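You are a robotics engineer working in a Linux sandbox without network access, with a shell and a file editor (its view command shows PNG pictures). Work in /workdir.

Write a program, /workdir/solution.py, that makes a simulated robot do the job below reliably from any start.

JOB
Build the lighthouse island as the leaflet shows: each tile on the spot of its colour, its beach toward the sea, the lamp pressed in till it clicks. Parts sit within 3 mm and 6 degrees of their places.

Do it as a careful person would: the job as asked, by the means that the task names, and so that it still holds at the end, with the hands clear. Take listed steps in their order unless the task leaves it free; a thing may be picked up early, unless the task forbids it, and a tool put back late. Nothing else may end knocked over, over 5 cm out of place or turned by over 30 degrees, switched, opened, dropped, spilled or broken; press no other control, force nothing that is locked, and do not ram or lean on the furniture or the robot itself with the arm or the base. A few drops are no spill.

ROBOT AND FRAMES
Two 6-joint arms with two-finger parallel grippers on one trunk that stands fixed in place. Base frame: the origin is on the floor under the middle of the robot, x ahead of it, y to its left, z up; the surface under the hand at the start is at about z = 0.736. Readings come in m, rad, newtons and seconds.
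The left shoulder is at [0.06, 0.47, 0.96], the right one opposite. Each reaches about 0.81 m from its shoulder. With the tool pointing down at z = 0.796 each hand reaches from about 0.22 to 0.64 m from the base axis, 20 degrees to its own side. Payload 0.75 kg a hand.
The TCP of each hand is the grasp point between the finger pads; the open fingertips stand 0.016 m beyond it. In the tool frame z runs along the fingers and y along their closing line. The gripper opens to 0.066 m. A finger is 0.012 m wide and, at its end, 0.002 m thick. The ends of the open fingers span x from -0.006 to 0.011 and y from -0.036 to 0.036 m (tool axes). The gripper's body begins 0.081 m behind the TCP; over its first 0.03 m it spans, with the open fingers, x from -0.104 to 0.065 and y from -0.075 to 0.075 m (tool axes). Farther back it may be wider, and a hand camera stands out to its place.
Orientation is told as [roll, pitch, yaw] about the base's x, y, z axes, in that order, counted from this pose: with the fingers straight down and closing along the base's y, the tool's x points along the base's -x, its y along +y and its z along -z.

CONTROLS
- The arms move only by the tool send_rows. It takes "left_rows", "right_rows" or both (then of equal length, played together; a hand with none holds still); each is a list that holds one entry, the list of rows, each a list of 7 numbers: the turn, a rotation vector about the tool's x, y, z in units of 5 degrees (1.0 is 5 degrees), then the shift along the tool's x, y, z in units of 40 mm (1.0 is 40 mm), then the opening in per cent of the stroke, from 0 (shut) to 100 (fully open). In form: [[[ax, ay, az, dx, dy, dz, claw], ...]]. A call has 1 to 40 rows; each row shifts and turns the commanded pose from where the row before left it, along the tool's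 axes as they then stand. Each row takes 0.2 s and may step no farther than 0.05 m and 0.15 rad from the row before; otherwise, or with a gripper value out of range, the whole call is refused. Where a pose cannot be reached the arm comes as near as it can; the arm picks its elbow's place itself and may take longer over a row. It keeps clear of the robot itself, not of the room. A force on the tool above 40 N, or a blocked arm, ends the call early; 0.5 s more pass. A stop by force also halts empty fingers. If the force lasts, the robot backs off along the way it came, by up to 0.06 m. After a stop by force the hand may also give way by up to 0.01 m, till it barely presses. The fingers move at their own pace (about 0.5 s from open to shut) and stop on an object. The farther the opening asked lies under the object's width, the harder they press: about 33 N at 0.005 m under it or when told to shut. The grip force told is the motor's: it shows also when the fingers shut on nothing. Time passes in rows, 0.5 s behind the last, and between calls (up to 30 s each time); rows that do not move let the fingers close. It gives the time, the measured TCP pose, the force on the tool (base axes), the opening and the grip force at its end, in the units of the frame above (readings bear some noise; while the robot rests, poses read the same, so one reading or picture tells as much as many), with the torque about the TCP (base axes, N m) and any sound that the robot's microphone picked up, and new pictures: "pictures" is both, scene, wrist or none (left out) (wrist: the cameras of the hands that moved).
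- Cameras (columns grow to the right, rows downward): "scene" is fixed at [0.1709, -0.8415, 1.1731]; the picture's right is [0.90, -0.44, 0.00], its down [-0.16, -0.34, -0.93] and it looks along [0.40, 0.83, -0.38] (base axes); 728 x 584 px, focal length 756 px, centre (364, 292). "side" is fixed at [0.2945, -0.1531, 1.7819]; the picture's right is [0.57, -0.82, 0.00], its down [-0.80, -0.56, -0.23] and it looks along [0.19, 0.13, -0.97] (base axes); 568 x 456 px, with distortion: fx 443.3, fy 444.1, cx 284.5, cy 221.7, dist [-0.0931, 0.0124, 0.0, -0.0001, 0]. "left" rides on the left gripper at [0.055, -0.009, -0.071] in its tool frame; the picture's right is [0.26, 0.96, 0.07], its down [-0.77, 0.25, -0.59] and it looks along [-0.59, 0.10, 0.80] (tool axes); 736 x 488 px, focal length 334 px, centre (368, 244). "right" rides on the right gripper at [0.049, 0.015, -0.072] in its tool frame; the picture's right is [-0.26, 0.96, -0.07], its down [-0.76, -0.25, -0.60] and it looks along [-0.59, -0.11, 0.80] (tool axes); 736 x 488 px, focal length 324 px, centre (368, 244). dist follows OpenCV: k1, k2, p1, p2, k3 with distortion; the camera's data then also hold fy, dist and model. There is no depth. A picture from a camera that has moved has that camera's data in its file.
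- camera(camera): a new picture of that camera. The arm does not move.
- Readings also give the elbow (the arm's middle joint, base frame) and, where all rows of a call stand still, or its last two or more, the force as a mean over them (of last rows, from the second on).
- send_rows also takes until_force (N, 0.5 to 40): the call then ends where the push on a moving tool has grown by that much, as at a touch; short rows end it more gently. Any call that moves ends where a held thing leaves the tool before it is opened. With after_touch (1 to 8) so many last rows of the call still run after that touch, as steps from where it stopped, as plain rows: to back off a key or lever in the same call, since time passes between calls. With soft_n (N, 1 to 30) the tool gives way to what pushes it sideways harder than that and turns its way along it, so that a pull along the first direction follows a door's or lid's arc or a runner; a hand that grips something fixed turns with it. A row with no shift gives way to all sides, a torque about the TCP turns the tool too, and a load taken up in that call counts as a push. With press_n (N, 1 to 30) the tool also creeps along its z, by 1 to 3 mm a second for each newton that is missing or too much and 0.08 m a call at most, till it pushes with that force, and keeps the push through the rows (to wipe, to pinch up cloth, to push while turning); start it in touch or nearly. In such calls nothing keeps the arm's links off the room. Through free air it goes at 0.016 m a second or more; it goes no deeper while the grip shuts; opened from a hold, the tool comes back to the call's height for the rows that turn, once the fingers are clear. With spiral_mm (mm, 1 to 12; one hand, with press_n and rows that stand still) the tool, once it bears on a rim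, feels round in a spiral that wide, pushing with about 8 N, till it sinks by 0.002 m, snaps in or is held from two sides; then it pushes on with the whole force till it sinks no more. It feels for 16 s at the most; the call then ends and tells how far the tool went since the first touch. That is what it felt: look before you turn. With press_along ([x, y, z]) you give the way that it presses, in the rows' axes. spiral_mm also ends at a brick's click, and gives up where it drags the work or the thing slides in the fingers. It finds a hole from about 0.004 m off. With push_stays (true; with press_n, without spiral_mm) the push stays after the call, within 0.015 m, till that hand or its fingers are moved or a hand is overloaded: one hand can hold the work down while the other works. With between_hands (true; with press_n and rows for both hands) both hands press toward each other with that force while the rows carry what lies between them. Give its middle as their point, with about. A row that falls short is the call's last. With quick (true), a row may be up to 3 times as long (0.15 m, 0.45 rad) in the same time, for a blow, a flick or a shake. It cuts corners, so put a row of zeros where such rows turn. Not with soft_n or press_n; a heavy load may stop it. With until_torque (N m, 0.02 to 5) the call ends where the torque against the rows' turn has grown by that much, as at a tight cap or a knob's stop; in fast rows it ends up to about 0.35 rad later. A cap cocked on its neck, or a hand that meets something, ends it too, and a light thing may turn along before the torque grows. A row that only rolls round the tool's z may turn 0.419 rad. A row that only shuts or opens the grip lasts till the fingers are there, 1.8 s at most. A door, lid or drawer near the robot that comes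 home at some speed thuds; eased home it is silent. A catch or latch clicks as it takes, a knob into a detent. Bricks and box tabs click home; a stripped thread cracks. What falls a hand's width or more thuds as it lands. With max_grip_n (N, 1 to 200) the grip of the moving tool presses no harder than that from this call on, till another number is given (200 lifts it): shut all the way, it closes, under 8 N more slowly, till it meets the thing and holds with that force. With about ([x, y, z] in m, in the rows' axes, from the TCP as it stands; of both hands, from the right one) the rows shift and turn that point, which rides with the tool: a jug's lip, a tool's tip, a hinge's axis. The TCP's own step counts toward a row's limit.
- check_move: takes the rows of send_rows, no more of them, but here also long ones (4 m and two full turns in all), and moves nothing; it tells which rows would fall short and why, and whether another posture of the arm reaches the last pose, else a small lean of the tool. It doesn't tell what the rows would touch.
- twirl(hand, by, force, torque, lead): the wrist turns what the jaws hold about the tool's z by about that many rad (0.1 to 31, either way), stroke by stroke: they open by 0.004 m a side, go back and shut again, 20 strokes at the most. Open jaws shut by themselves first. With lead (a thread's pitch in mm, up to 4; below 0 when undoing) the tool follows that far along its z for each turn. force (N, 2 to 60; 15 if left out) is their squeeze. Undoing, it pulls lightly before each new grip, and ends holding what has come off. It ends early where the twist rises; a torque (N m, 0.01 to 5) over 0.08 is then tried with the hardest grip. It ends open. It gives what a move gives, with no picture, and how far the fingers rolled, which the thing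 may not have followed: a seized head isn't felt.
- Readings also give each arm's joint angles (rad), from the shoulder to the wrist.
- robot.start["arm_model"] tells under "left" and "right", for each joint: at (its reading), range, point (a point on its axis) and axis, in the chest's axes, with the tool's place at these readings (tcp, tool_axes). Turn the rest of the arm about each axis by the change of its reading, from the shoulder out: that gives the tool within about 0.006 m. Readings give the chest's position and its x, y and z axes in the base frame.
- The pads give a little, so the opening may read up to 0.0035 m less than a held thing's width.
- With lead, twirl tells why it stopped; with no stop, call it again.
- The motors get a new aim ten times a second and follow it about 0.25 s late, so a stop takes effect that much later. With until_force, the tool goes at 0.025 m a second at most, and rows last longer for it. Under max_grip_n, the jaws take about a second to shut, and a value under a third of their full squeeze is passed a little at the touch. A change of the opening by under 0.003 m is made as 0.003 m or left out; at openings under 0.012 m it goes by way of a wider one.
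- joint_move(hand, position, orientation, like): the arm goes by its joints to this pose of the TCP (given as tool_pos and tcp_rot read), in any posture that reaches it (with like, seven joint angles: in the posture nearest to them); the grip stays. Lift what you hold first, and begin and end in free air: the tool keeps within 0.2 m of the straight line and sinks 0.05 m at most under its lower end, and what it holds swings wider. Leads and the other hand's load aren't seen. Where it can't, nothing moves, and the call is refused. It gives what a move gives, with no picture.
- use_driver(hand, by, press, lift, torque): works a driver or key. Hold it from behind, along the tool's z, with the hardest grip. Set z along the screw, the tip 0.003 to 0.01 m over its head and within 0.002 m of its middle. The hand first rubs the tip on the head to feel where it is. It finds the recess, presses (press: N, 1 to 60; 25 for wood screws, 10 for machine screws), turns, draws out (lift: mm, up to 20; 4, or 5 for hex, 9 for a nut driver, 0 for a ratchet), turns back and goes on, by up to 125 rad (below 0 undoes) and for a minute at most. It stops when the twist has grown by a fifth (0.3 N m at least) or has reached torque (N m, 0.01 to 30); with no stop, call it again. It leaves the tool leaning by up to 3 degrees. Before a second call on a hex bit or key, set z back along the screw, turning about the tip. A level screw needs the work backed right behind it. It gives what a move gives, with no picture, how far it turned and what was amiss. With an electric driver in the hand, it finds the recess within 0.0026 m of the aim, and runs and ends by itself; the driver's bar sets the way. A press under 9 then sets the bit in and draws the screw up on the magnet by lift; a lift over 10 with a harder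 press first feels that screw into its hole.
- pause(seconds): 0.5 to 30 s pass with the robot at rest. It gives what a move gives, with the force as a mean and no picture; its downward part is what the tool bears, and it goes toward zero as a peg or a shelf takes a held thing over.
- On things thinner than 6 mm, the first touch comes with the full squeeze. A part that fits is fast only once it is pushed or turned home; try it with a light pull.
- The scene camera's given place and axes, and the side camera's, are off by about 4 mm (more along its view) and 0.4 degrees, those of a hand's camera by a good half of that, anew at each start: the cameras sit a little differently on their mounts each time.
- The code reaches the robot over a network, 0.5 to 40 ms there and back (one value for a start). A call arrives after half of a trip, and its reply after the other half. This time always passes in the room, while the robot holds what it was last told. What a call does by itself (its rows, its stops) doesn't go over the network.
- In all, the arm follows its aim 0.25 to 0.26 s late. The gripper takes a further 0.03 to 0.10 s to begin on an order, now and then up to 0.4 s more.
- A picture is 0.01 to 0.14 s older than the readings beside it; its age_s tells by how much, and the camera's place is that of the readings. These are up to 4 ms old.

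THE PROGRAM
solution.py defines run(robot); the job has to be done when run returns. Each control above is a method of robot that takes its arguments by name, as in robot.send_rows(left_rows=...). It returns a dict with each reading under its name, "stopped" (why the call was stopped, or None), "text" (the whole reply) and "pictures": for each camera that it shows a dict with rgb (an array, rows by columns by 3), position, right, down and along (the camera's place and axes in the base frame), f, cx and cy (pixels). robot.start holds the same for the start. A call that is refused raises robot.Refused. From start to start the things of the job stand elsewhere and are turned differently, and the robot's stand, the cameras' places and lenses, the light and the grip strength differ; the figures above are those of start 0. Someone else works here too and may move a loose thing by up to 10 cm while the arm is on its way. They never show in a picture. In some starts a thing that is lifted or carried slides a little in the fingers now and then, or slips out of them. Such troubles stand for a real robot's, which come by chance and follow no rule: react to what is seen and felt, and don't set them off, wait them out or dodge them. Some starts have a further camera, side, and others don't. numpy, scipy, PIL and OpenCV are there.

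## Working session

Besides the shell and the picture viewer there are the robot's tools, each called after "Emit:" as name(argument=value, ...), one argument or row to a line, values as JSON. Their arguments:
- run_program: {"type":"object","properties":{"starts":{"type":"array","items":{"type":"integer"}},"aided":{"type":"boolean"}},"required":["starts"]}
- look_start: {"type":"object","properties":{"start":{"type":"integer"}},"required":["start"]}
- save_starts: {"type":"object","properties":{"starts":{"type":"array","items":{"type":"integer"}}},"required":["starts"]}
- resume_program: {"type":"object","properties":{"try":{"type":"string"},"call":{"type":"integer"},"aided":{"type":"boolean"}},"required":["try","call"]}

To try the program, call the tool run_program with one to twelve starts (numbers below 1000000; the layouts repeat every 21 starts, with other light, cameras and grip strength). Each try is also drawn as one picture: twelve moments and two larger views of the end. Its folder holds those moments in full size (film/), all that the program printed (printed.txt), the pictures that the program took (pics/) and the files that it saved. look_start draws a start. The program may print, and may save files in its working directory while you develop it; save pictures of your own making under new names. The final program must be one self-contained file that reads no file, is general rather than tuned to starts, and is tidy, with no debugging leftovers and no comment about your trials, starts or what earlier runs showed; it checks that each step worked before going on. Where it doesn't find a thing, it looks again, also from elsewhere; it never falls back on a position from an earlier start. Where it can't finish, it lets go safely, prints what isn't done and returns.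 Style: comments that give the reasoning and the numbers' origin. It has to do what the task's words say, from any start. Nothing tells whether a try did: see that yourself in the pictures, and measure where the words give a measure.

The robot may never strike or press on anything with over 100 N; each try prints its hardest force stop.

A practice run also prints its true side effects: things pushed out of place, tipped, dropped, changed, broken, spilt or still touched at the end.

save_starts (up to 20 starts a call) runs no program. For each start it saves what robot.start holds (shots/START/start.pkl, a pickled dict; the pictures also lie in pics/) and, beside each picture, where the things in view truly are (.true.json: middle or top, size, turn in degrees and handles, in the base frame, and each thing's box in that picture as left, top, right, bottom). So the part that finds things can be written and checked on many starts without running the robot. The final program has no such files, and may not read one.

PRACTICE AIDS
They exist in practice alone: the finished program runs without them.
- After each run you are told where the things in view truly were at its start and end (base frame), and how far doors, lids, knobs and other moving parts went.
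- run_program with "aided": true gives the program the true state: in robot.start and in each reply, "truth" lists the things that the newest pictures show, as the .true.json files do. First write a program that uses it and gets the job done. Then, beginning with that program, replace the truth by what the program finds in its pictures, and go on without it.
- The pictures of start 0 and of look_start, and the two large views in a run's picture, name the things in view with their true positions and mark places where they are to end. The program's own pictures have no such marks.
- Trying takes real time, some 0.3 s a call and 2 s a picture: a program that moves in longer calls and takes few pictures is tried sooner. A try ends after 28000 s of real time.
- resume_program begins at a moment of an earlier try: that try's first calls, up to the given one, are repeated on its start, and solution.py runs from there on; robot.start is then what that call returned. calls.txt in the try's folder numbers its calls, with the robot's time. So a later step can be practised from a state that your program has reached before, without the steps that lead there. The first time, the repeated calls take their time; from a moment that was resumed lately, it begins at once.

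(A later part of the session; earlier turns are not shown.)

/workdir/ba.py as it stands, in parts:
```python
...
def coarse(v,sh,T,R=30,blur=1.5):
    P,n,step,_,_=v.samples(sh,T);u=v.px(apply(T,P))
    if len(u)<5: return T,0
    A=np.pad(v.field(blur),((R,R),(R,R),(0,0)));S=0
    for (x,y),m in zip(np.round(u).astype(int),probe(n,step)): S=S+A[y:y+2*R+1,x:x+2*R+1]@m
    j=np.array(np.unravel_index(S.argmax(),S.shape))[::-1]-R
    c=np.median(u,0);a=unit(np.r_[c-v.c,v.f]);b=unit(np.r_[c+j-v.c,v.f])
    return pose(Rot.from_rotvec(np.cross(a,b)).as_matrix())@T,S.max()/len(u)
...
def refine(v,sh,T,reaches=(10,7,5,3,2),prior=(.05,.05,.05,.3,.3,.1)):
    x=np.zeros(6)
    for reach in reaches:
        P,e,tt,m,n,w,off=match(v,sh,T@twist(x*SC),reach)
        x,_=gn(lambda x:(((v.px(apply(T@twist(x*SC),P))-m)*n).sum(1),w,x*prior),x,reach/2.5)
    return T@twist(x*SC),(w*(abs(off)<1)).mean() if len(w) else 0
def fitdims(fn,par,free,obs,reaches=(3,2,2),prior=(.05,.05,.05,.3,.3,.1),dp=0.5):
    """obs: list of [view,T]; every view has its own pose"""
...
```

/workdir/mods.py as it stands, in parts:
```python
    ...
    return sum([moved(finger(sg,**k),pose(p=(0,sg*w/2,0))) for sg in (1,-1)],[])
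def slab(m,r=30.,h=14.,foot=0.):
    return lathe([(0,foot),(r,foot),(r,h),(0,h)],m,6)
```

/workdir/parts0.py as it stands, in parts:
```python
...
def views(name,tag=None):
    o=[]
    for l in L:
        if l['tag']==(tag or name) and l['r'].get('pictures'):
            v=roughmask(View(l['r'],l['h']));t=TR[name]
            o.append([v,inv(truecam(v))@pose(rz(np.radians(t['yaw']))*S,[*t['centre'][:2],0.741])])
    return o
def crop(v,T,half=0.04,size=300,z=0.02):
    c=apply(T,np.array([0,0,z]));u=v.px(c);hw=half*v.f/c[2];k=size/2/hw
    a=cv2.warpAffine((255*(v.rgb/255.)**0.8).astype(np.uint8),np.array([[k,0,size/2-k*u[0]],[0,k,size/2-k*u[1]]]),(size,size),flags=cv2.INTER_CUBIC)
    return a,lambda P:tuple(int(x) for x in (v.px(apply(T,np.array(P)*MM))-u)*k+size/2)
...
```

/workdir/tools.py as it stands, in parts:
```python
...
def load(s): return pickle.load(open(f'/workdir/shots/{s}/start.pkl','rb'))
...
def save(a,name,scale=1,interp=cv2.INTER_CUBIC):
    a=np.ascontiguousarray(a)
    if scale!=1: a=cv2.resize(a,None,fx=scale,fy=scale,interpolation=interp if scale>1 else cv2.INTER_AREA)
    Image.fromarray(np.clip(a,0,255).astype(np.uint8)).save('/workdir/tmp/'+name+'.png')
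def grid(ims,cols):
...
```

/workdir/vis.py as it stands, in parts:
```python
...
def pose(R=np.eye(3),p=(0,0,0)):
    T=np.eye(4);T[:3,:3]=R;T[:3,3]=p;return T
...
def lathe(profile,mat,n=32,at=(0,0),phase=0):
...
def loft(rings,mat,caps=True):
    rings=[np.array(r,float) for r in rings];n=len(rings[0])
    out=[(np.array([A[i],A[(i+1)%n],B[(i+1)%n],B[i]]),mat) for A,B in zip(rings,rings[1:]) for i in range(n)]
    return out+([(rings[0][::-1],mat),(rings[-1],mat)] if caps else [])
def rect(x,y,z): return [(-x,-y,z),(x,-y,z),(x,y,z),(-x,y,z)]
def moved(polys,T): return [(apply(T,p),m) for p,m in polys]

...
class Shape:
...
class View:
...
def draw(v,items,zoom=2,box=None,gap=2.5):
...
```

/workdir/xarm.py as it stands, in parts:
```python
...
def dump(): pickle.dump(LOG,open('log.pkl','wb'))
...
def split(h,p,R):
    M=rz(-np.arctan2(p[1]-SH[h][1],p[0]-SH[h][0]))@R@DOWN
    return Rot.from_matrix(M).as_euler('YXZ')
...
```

View /workdir/tmp/a.png

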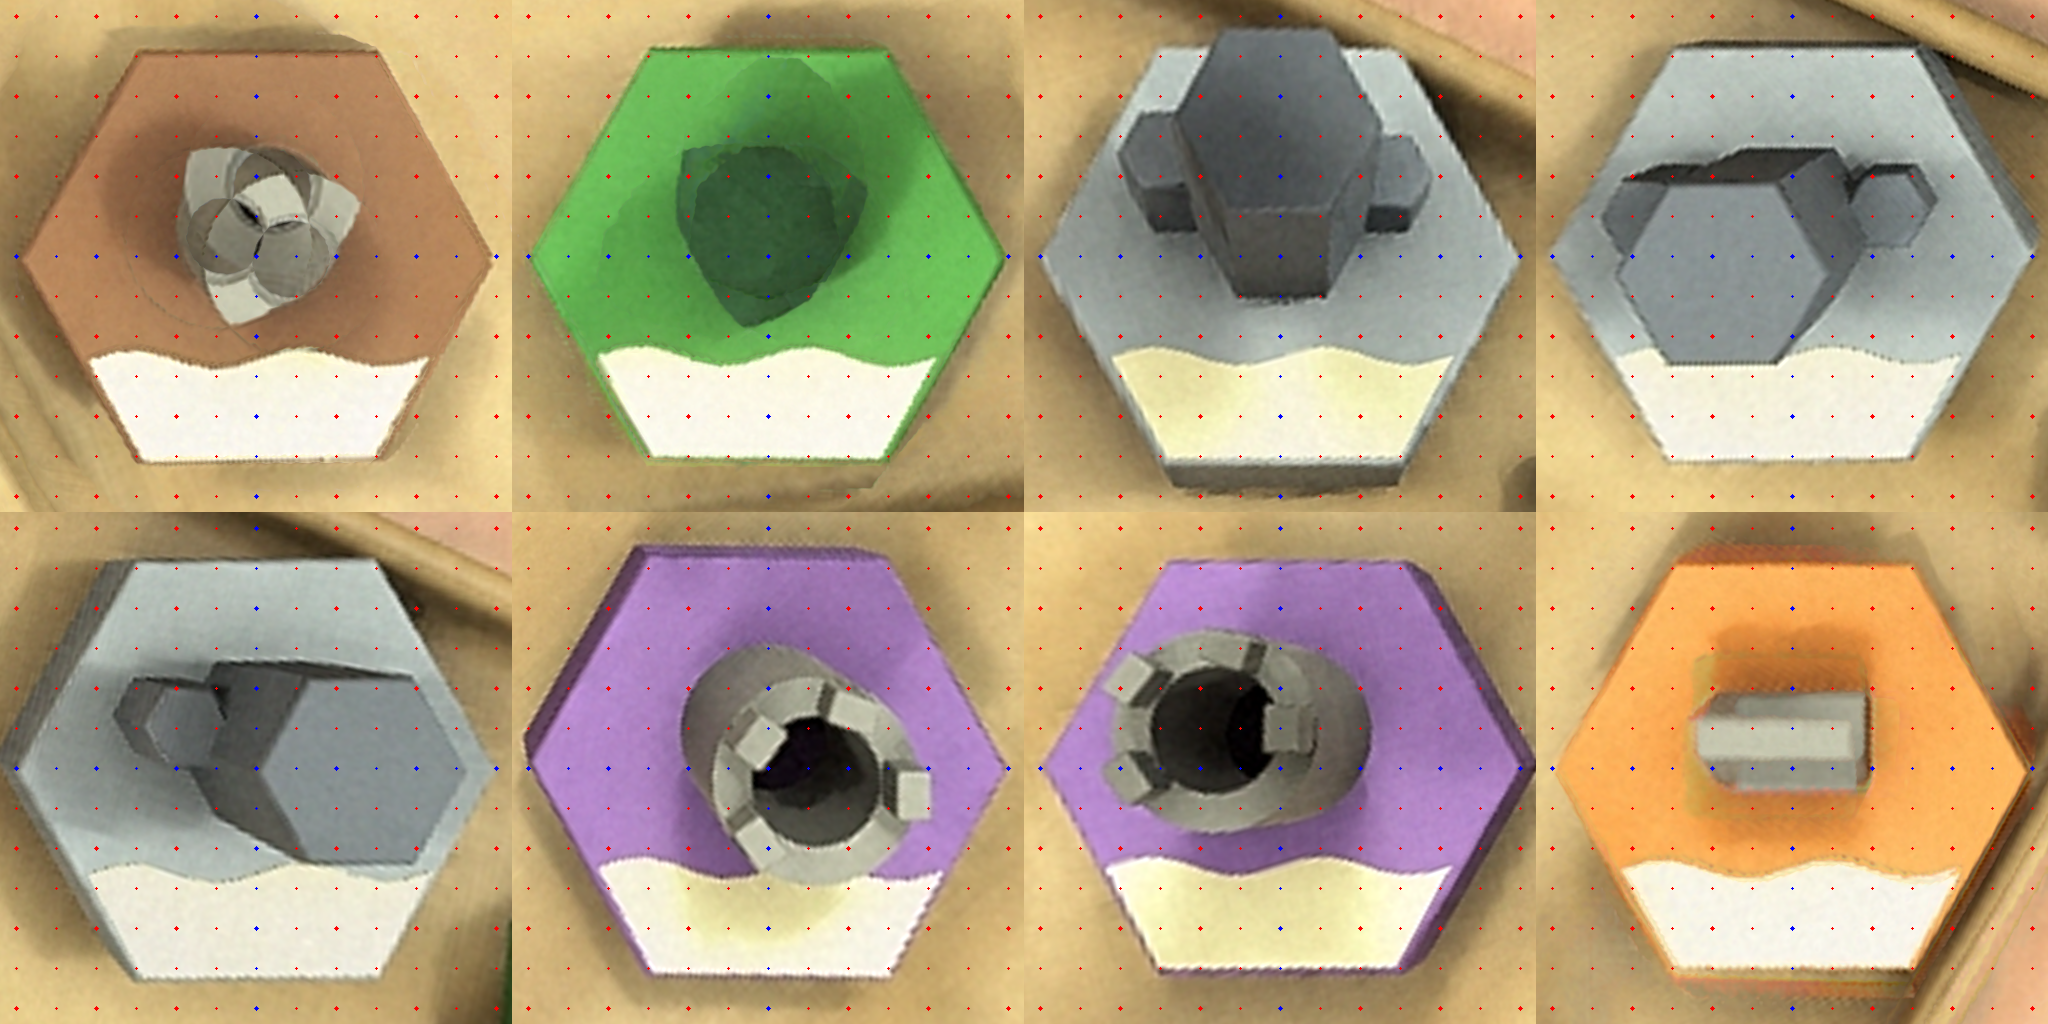

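```bash
cd /workdir && export OMP_NUM_THREADS=1 && python - <<'E'
s=open('mods.py').read()
s=s[:s.index('def slab')]+'''def slab(m,h=14.,r=30.,sy=-12.5,amp=1.2,sx=21.2,ey=-25.3,ex=14.5):
    o=lathe([(0,0),(r,0),(r,h),(0,h)],m,6)
    if m!='rock':
        o.append((np.array([(-ex,ey,h+.1),(ex,ey,h+.1)]+[(sx*t,sy+amp*np.sin(2*np.pi*t),h+.1) for t in np.linspace(1,-1,17)]),'sand'))
    return o
def rock(h=14.,r=14.,top=23.4,c=1.,cz=1.2): return slab('rock',h)+lathe([(r,h),(r,top-cz),(r-c,top),(0,top)],'stone')
def harbour(h=14.,y=4.,r=9.,top=27.,ri=3.8,rc=5.,cz=1.2,sy=-12.5,amp=1.2,sx=21.2,ey=-25.3,ex=14.5):
    return slab('harbour',h,30,sy,amp,sx,ey,ex)+lathe([(r,h),(r,top),(rc,top),(ri,top-cz)],'stone',24,(0,y))+lathe([(ri,top-cz),(ri,h+.2),(0,h+.2)],'black',24,(0,y))
def field(h=14.,y=4.,r=10.,z1=27.,r2=8.,z2=33.,r3=4.,z3=37.5,top=39.):
    return slab('field',h)+lathe([(r,h),(r,z1),(r2,z2),(r3,z3),(0,top)],'hay',24,(0,y))
def forest(h=14.,y=4.,rt=4.,z0=19.,r0=10.,z1=29.,r1=10.,z2=35.,r2=7.,r3=8.5,z3=43.,r4=4.,r5=5.5,top=52.,ph=0.):
    return slab('forest',h)+lathe([(rt,h),(rt,z0),(r0,z0),(r1,z1),(r2,z2),(r3,z2),(r4,z3),(r5,z3),(0,top)],'pine',10,(0,y),ph*5)
def crag(h=14.,y=4.,r=11.,top=40.,xa=-13.,ya=7.,ra=5.,za=24.,xb=13.,yb=7.,rb=5.,zb=21.):
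    return slab('crag',h)+sum([lathe([(r,h),(r,z),(0,z)],'slate',6,at) for r,z,at in ((r,top,(0,y)),(ra,za,(xa,ya)),(rb,zb,(xb,yb)))],[])
def heath(h=14.,y=4.,r=10.5,ri=6.5,top=34.):
    return slab('heath',h)+lathe([(r,h),(r,top),(ri,top)],'stone',24,(0,y))+lathe([(ri,top),(ri,h+.2),(0,h+.2)],'black',24,(0,y))
def garden(h=14.,y=4.,a=9.5,b=6.,top=25.,c=1.):
    return slab('garden',h)+moved(loft([rect(a,b,h),rect(a,b,top-c),rect(a-c,b-c,top)],'stone'),pose(p=(0,y,0)))
def cottage(a=14.,b=10.,h=23.,ra=14.5,rb=10.5,top=32.):
    return loft([rect(a,b,0),rect(a,b,h)],'white')+loft([[(x,-rb,h),(x,rb,h),(x,0,top)] for x in (-ra,ra)],'red')
def beacon(rs=3.4,z0=12.,r=7.,z1=30.,rt=1.,top=40.):
    return lathe([(0,0),(rs,0),(rs,z0)],'black',16)+lathe([(rs,z0),(r,z0),(r,z1),(rt,top),(0,top)],'beacon',16)
def storey(m,r0,r1,h,r,top,c,cz): return lathe([(0,0),(r0,0),(r1,h),(r,h)],m)+lathe([(r,h),(r,top-cz),(r-c,top),(0,top)],'stone')
def wide(r0=23.,r1=20.5,h=45.,r=13.,top=54.5,c=1.,cz=1.2): return storey('white',r0,r1,h,r,top,c,cz)
def red(r0=20.5,r1=18.,h=42.,r=11.5,top=51.6,c=1.,cz=1.2): return storey('red',r0,r1,h,r,top,c,cz)
def slim(r0=18.,r1=16.,h=38.,r=9.5,top=47.5,c=1.,cz=1.2): return storey('white',r0,r1,h,r,top,c,cz)
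def gallery(rf=17.,z0=11.,r=25.,top=23.,ri=22.5,zf=15.,rb=11.,zb=23.,rc=8.,rh=6.8,cz=1.2):
    return lathe([(0,0),(rf,0),(rf,z0),(r,z0),(r,top),(ri,top),(ri,zf),(0,zf)],'black')+lathe([(rb,zf),(rb,zb),(rc,zb),(rh,zb-cz),(rh,zf)],'brass')
def lamp(r=6.5,z1=20.,rt=3.,top=24.): return lathe([(0,0),(r,0),(r,z1),(rt,top),(0,top)],'lamp',20)
def lantern(r=15.2,ri=12.2,top=32.): return lathe([(ri,0),(r,0),(r,top),(ri,top),(ri,0)],'glass')
def roof(rs=11.5,z0=7.,r=19.,z1=14.,rk=2.4,z2=29.,z3=32.,rt=1.,top=35.):
    return lathe([(0,0),(rs,0),(rs,z0),(r,z0),(r,z1),(rk,z2)],'red')+lathe([(rk,z2),(rk,z3),(rt,top),(0,top)],'black',16)
'''
open('mods.py','w').write(s)
E
cat > fitparts.py <<'E'
from parts0 import *
import sys
JOB={'rock':('rock tile','h r top c cz'),'harbour':('harbour tile','h y r top ri rc sy amp sx ey ex'),'field':('field tile','h y r z1 r2 z2 r3 z3 top'),'forest':('forest tile','h y rt z0 r0 z1 r1 z2 r2 r3 z3 r4 r5 top ph'),
'crag':('crag tile','h y r top xa ya ra za xb yb rb zb'),'heath':('heath tile','h y r ri top'),'garden':('garden tile','h y a b top c'),'cottage':('model cottage','a b h rb top'),'beacon':('harbour beacon','rs z0 r z1 rt'),
'wide':('wide tower storey','r1 h r top c cz'),'red':('red tower storey','r1 h r top c cz'),'slim':('slim tower storey','r1 h r top c cz'),'gallery':('tower gallery','rf z0 top ri zf rb zb rc rh'),'lamp':('lamp','z1 rt top'),'lantern':('lantern glass','r ri'),'roof':('tower roof','rs z0 z1 rk z2 z3 rt')}
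if __name__=='__main__':
  ims=[];OUT={}
  for n in sys.argv[1:]:
    fn=globals()[n];sh=Shape(fn());obs=[]
    vs=views(JOB[n][0])
    if n in('gallery','roof','lantern'): vs+=[views(JOB[n][0],'low')[0 if n=='gallery' else 1]]
    for v,T in vs:
        T,s=coarse(v,sh,T,45);T,s2=refine(v,sh,T,(6,4,3,2),(.05,.05,.05,1,1,.1));obs.append([v,T])
    par=fitdims(fn,{},JOB[n][1].split(),obs,(5,4,3,2,2),prior=(.05,.05,.05,1,1,.1));sh=Shape(fn(**par))
    ims+=[draw(v,[(sh,T)],box=330) for v,T in obs[-3:]]
    pickle.dump([(v.r,v.h,T) for v,T in obs],open(f'tmp/obs_{n}.pkl','wb'))
  save(grid(ims,6),'a')
E
python fitparts.py rock harbour field forest crag heath garden cottage
```

```text
rock h=13.73, r=16.11, top=23.65, c=1.15, cz=2.29 | sd [0.07 0.02 0.08 0.03 0.11] | inl [0.64 0.71 0.73 0.65]
harbour h=13.62, y=4.01, r=10.15, top=25.72, ri=4.40, rc=4.12, sy=-12.60, amp=1.15, sx=21.28, ey=-25.13, ex=14.46 | sd [0.06 0.03 0.02 0.08 0.29 0.04 0.03 0.03 0.06 0.04 0.06] | inl [0.7  0.72 0.74 0.66]
field h=13.79, y=3.53, r=10.38, z1=27.30, r2=7.57, z2=33.59, r3=4.20, z3=37.10, top=38.93 | sd [0.07 0.05 0.03 0.19 0.21 0.37 0.46 0.39 0.43] | inl [0.44 0.51 0.44 0.56]
forest h=14.01, y=3.96, rt=4.33, z0=18.87, r0=11.20, z1=27.92, r1=10.98, z2=33.87, r2=7.05, r3=9.23, z3=41.77, r4=3.84, r5=5.99, top=52.73, ph=-0.46 | sd [0.05 0.04 0.17 0.11 0.04 0.31 0.07 0.1  0.41 0.04 0.11 0.23 0.04 0.23 0.12] | inl [0.67 0.67 0.66 0.73]
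crag h=13.57, y=4.09, r=10.93, top=38.93, xa=-13.27, ya=7.17, ra=5.02, za=26.01, xb=13.09, yb=7.06, rb=5.13, zb=21.18 | sd [0.09 0.03 0.02 0.13 0.05 0.04 0.04 0.14 0.05 0.05 0.04 0.13] | inl [0.56 0.63 0.6  0.69]
heath h=13.61, y=4.22, r=11.11, ri=6.99, top=33.29 | sd [0.06 0.03 0.02 0.02 0.09] | inl [0.65 0.63 0.7  0.68]
garden h=14.09, y=4.07, a=9.88, b=5.75, top=24.10, c=0.01 | sd [0.08 0.03 0.03 0.02 0.1  0.03] | inl [0.6  0.58 0.58 0.57]
cottage a=14.51, b=10.34, h=21.27, rb=10.34, top=30.69 | sd [0.04 0.03 0.18 0.03 0.24] | inl [0.68 0.69 0.69 0.61]
```

View /workdir/tmp/a.png

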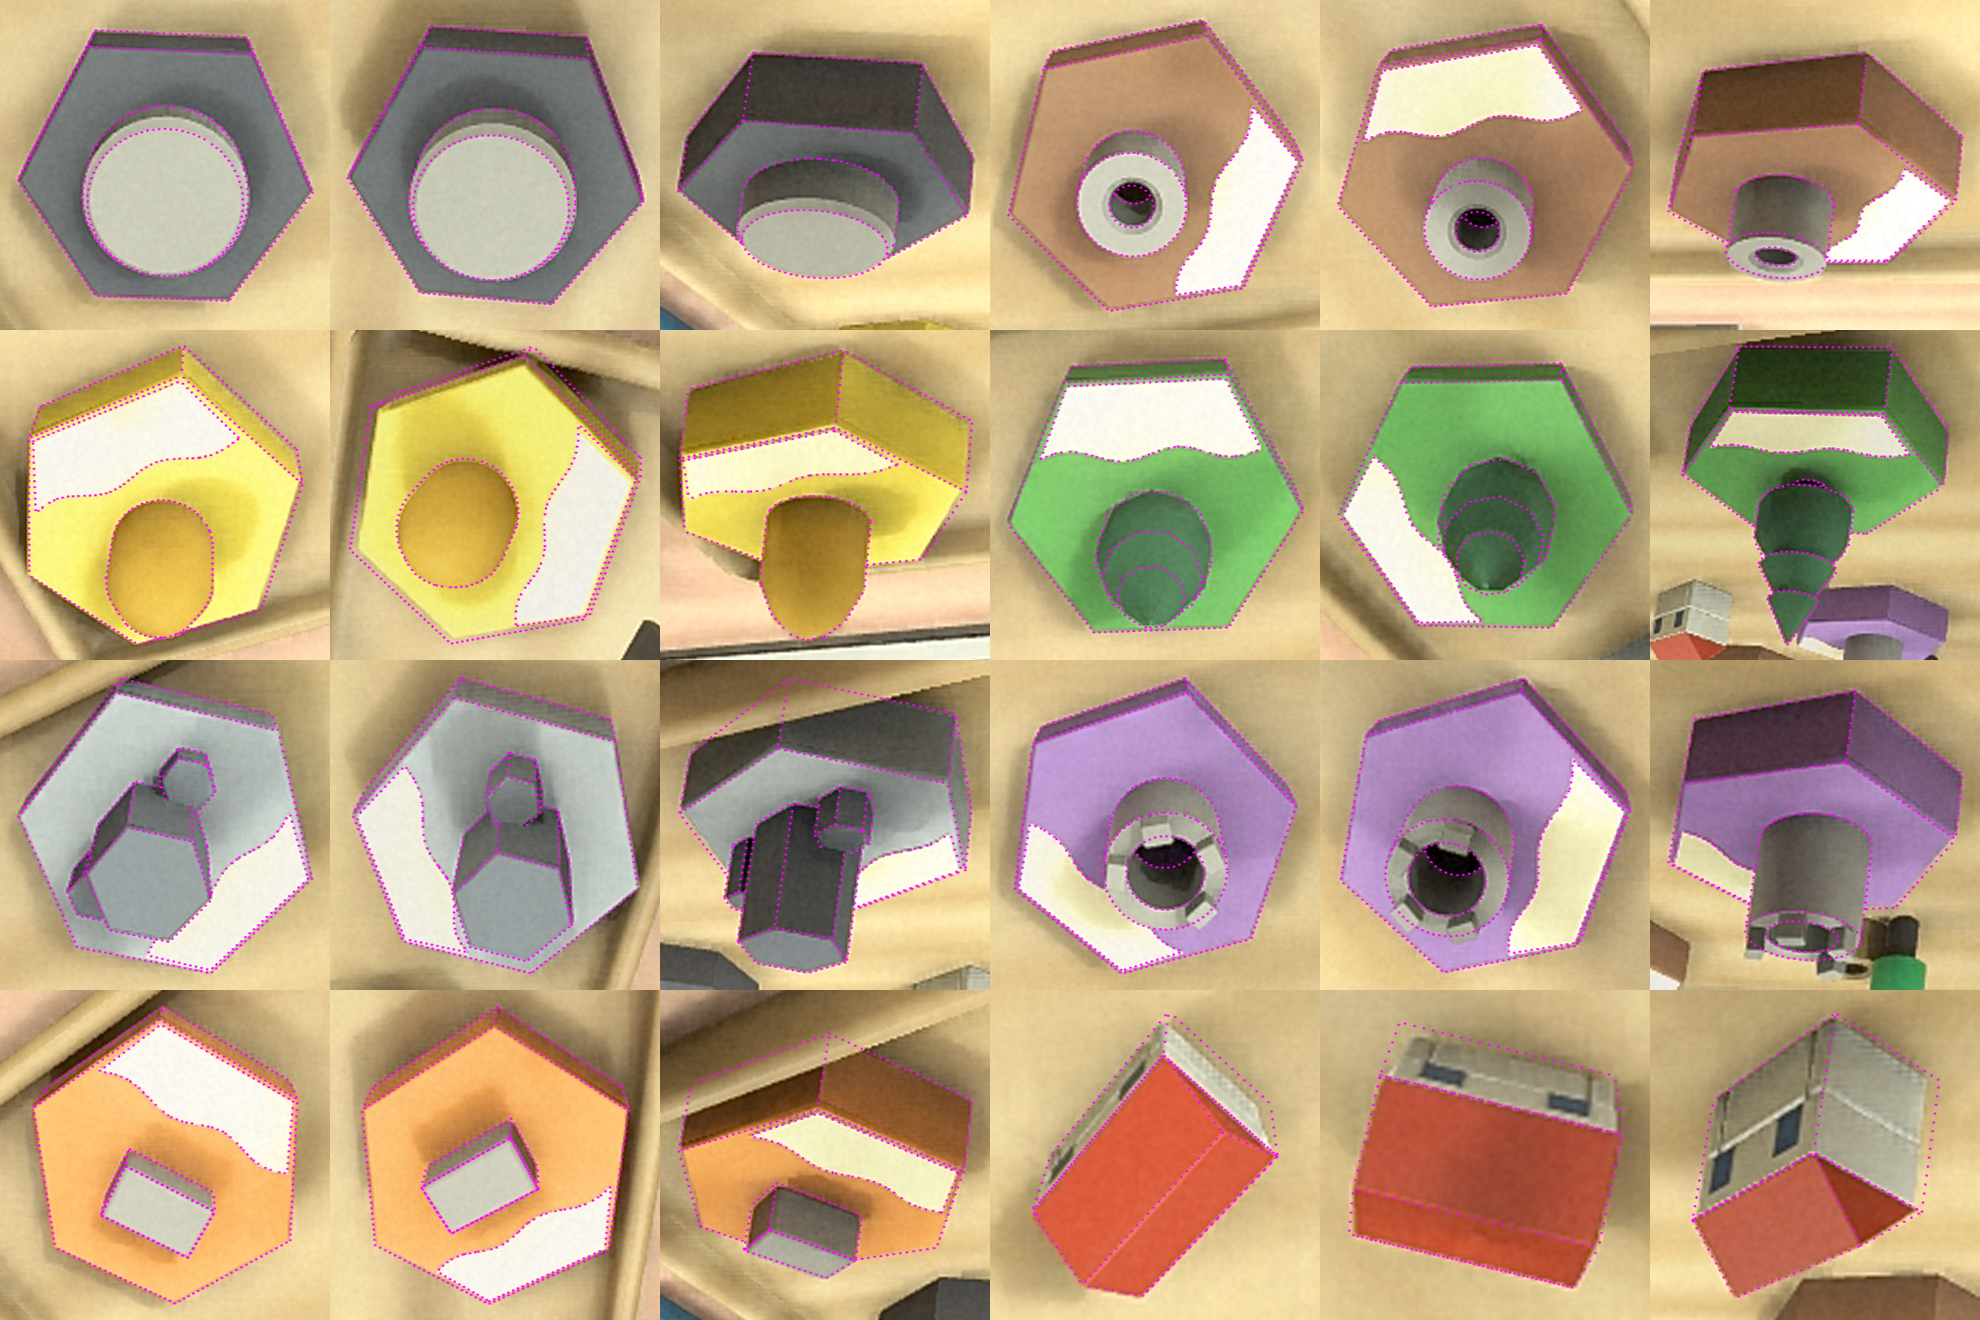

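```bash
cd /workdir && export OMP_NUM_THREADS=1 && python - <<'E'
s=open('mods.py').read()
s=s.replace("o=lathe([(0,0),(r,0),(r,h),(0,h)],m,6)","o=lathe([(0,0),(r-.9,0),(r,.8),(r,h-.8),(r-.9,h),(0,h)],m,6)")
s=s.replace("sy=-12.5,amp=1.2,sx=21.2,ey=-25.3,ex=14.5","sy=-12.6,amp=1.2,sx=21.3,ey=-25.15,ex=14.5")
s=s.replace("def rock(h=14.,r=14.,top=23.4,c=1.,cz=1.2)","def rock(h=14.,r=16.,top=23.5,c=1.2,cz=2.2)").replace("r=9.,top=27.,ri=3.8,rc=5.,cz=1.2","r=10.,top=27.,ri=4.1,rc=5.3,cz=1.5")
s=s.replace("y=4.,r=10.,z1=27.,r2=8.","y=4.,r=11.,z1=27.,r2=8.").replace("r0=10.,z1=29.,r1=10.,z2=35.,r2=7.,r3=8.5,z3=43.,r4=4.,r5=5.5,top=52.,ph=0.","r0=11.2,z1=28.,r1=11.,z2=34.,r2=7.,r3=9.2,z3=42.,r4=4.,r5=6.,top=52.,ph=0.")
s=s.replace("r=10.5,ri=6.5","r=11.,ri=7.").replace("a=9.5,b=6.,top=25.,c=1.","a=10.,b=6.,top=25.,c=.6").replace("a=14.,b=10.,h=23.","a=13.5,b=9.5,h=22.")
open('mods.py','w').write(s)
E
sed -i 's/prior=(.05,.05,.05,1,1,.1));sh/prior=(.05,.05,.05,.2,.2,.1));sh/; s/(5,4,3,2,2),prior/(4,3,2,2,1.5),prior/' fitparts.py
python fitparts.py rock harbour field forest crag heath garden cottage; python fitparts.py beacon wide red slim gallery lamp lantern roof
```

```text
rock h=13.76, r=15.83, top=24.23, c=1.32, cz=2.33 | sd [0.06 0.02 0.1  0.03 0.1 ] | inl [0.62 0.73 0.72 0.56]
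harbour h=13.92, y=3.65, r=9.94, top=27.10, ri=4.34, rc=5.54, sy=-12.65, amp=1.14, sx=21.06, ey=-25.02, ex=14.33 | sd [0.05 0.03 0.02 0.07 0.02 0.02 0.03 0.03 0.06 0.03 0.06] | inl [0.69 0.69 0.72 0.73]
field h=14.51, y=3.75, r=10.43, z1=28.61, r2=7.44, z2=34.52, r3=4.28, z3=37.60, top=39.19 | sd [0.07 0.04 0.03 0.15 0.26 0.41 0.48 0.33 0.78] | inl [0.55 0.51 0.51 0.61]
forest h=14.80, y=3.49, rt=4.30, z0=19.65, r0=11.16, z1=28.08, r1=11.10, z2=34.67, r2=7.05, r3=9.09, z3=42.65, r4=3.77, r5=6.00, top=53.26, ph=-0.47 | sd [0.05 0.05 0.2  0.12 0.05 0.34 0.08 0.1  0.39 0.04 0.11 0.22 0.04 0.23 0.13] | inl [0.65 0.7  0.64 0.75]
crag h=14.81, y=4.06, r=11.03, top=39.96, xa=-13.19, ya=7.10, ra=5.19, za=26.60, xb=13.17, yb=7.08, rb=5.20, zb=21.88 | sd [0.08 0.03 0.02 0.12 0.06 0.04 0.05 0.15 0.06 0.05 0.04 0.13] | inl [0.51 0.64 0.56 0.62]
heath h=13.80, y=3.62, r=10.99, ri=6.92, top=33.79 | sd [0.06 0.04 0.02 0.02 0.08] | inl [0.63 0.63 0.65 0.62]
garden h=14.68, y=3.69, a=9.71, b=5.63, top=25.05, c=0.01 | sd [0.07 0.03 0.03 0.02 0.09 0.03] | inl [0.59 0.62 0.64 0.6 ]
cottage a=14.48, b=10.40, h=21.68, rb=10.41, top=31.95 | sd [0.04 0.03 0.19 0.03 0.23] | inl [0.69 0.71 0.72 0.63]
beacon rs=3.98, z0=12.95, r=7.06, z1=29.82, rt=0.92 | sd [0.11 0.2  0.09 0.2  0.07] | inl [0.7  0.71 0.67 0.69]
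wide r1=20.55, h=45.07, r=14.00, top=54.55, c=1.53, cz=1.50 | sd [0.06 0.2  0.04 0.21 0.02 0.05] | inl [0.65 0.54 0.65 0.58]
red r1=17.99, h=42.19, r=12.01, top=52.48, c=1.32, cz=2.29 | sd [0.05 0.14 0.04 0.17 0.03 0.09] | inl [0.76 0.66 0.82 0.6 ]
slim r1=16.03, h=38.13, r=9.97, top=47.65, c=1.53, cz=1.50 | sd [0.06 0.21 0.04 0.24 0.02 0.06] | inl [0.69 0.51 0.7  0.6 ]
gallery rf=16.02, z0=11.01, top=23.11, ri=21.94, zf=15.05, rb=11.22, zb=22.11, rc=8.05, rh=6.81 | sd [0.14 0.12 0.12 0.01 0.13 0.02 0.12 0.02 0.03] | inl [0.75 0.77 0.79 0.73 0.68]
lamp z1=20.20, rt=2.89, top=23.89 | sd [0.44 0.04 0.48] | inl [0.27 0.67 0.53 0.4 ]
lantern r=15.58, ri=12.51 | sd [0.09 0.08] | inl [0.35 0.35 0.3  0.35 0.45]
roof rs=10.95, z0=6.86, z1=14.91, rk=2.41, z2=29.62, z3=33.14, rt=0.93 | sd [0.16 0.12 0.11 0.05 0.14 0.26 0.07] | inl [0.72 0.73 0.8  0.56 0.56]
```

View /workdir/tmp/a.png

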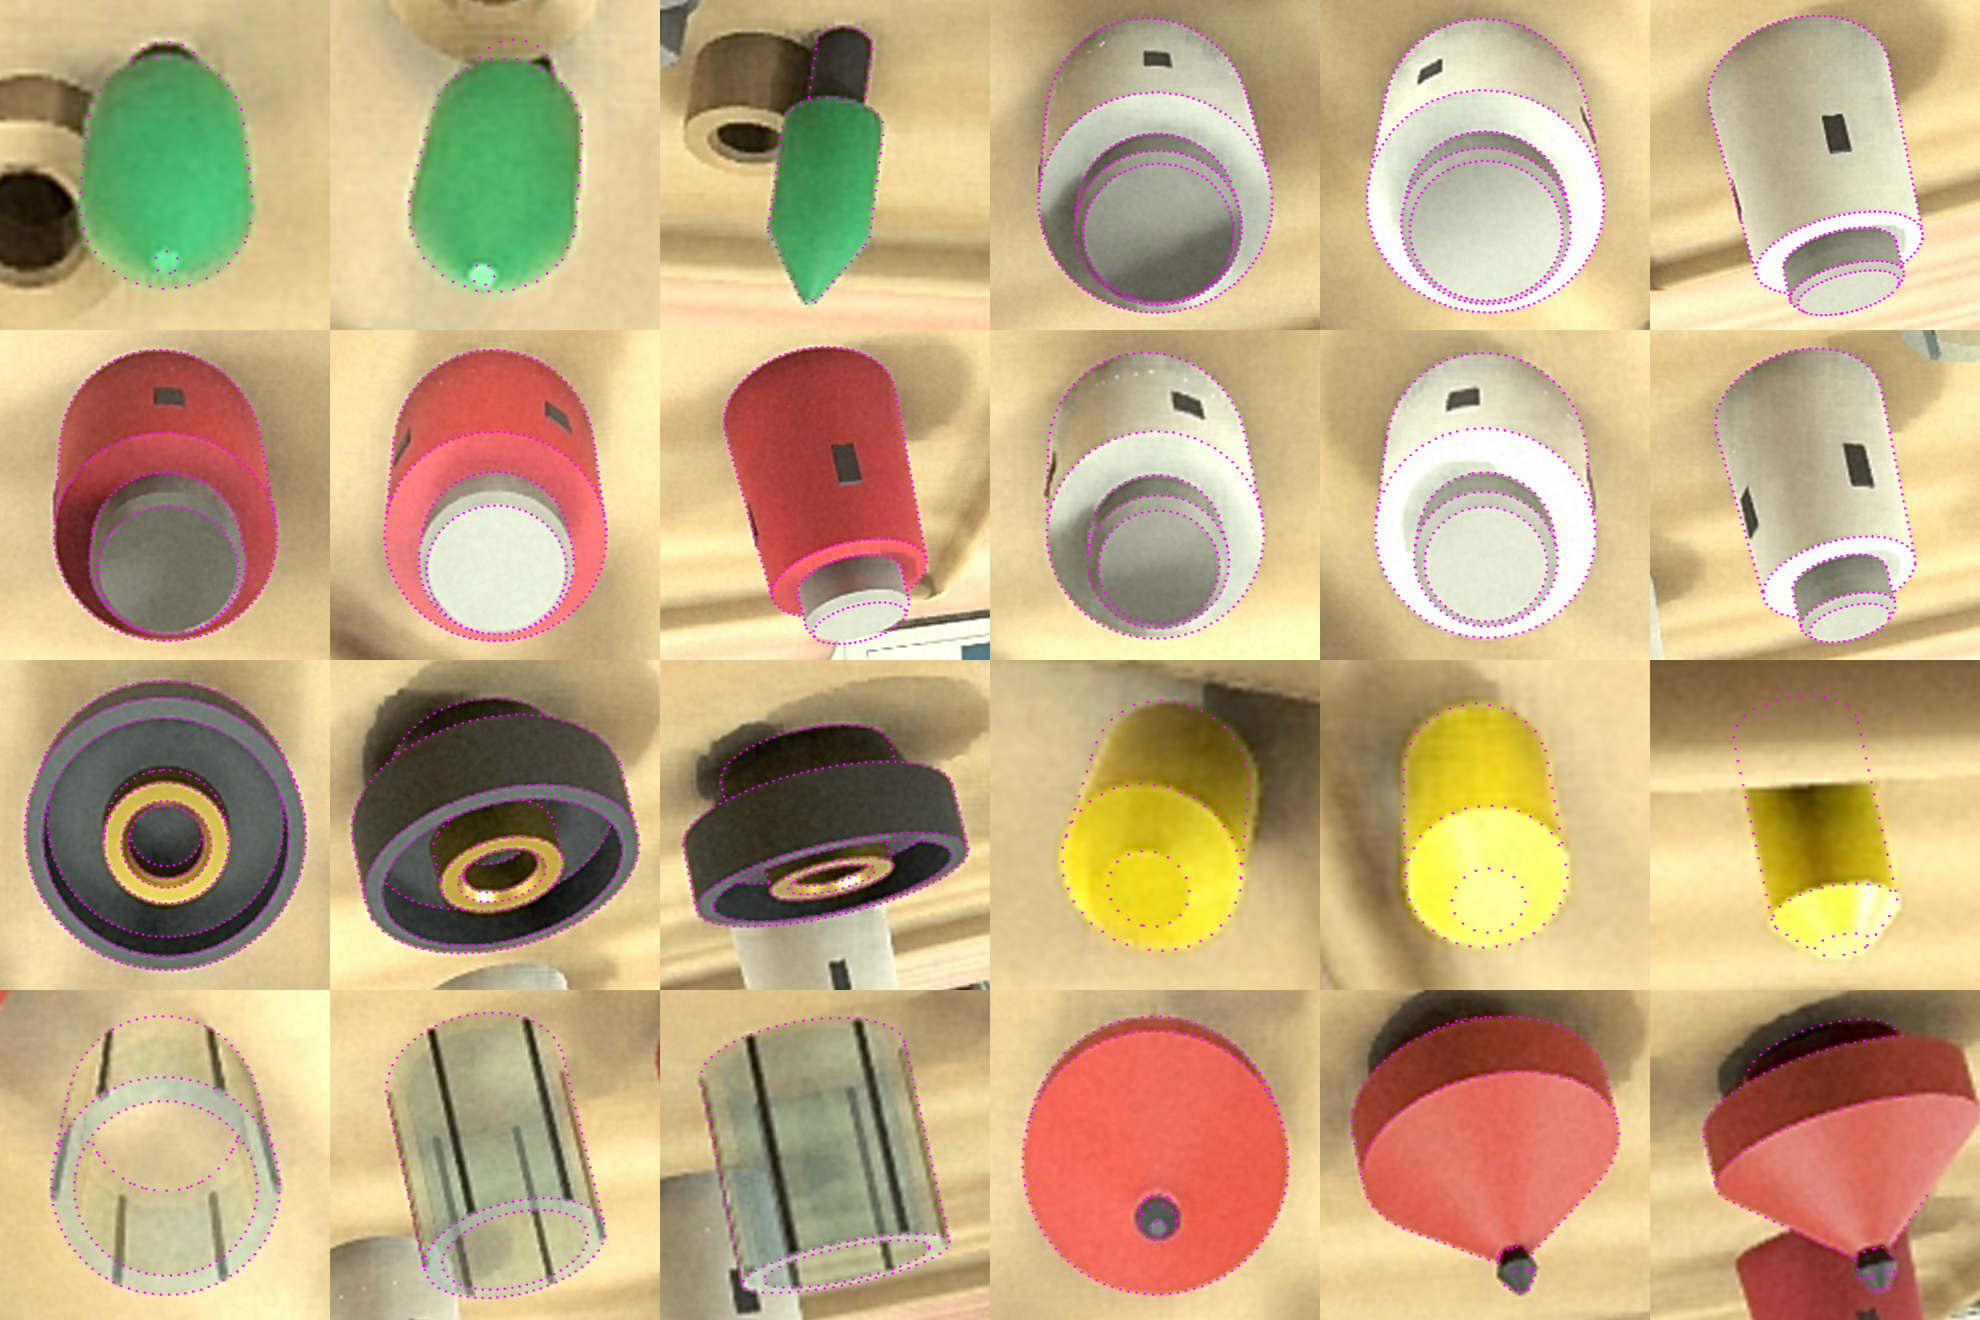

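```bash
cd /workdir && export OMP_NUM_THREADS=1 && python -c "
from parts0 import *
ims=[]
for n,k in (('rock',3),('harbour',3),('heath',3),('field',3),('forest',3),('cottage',3)):
    r,h,T=pickle.load(open(f'tmp/obs_{n}.pkl','rb'))[k];v=View(r,h)
    ims.append(crop(v,T,half=0.031 if n!='cottage' else 0.02,size=660,z=0.012)[0])
save(grid(ims,3),'a')
"
```

```text
(no output)
```

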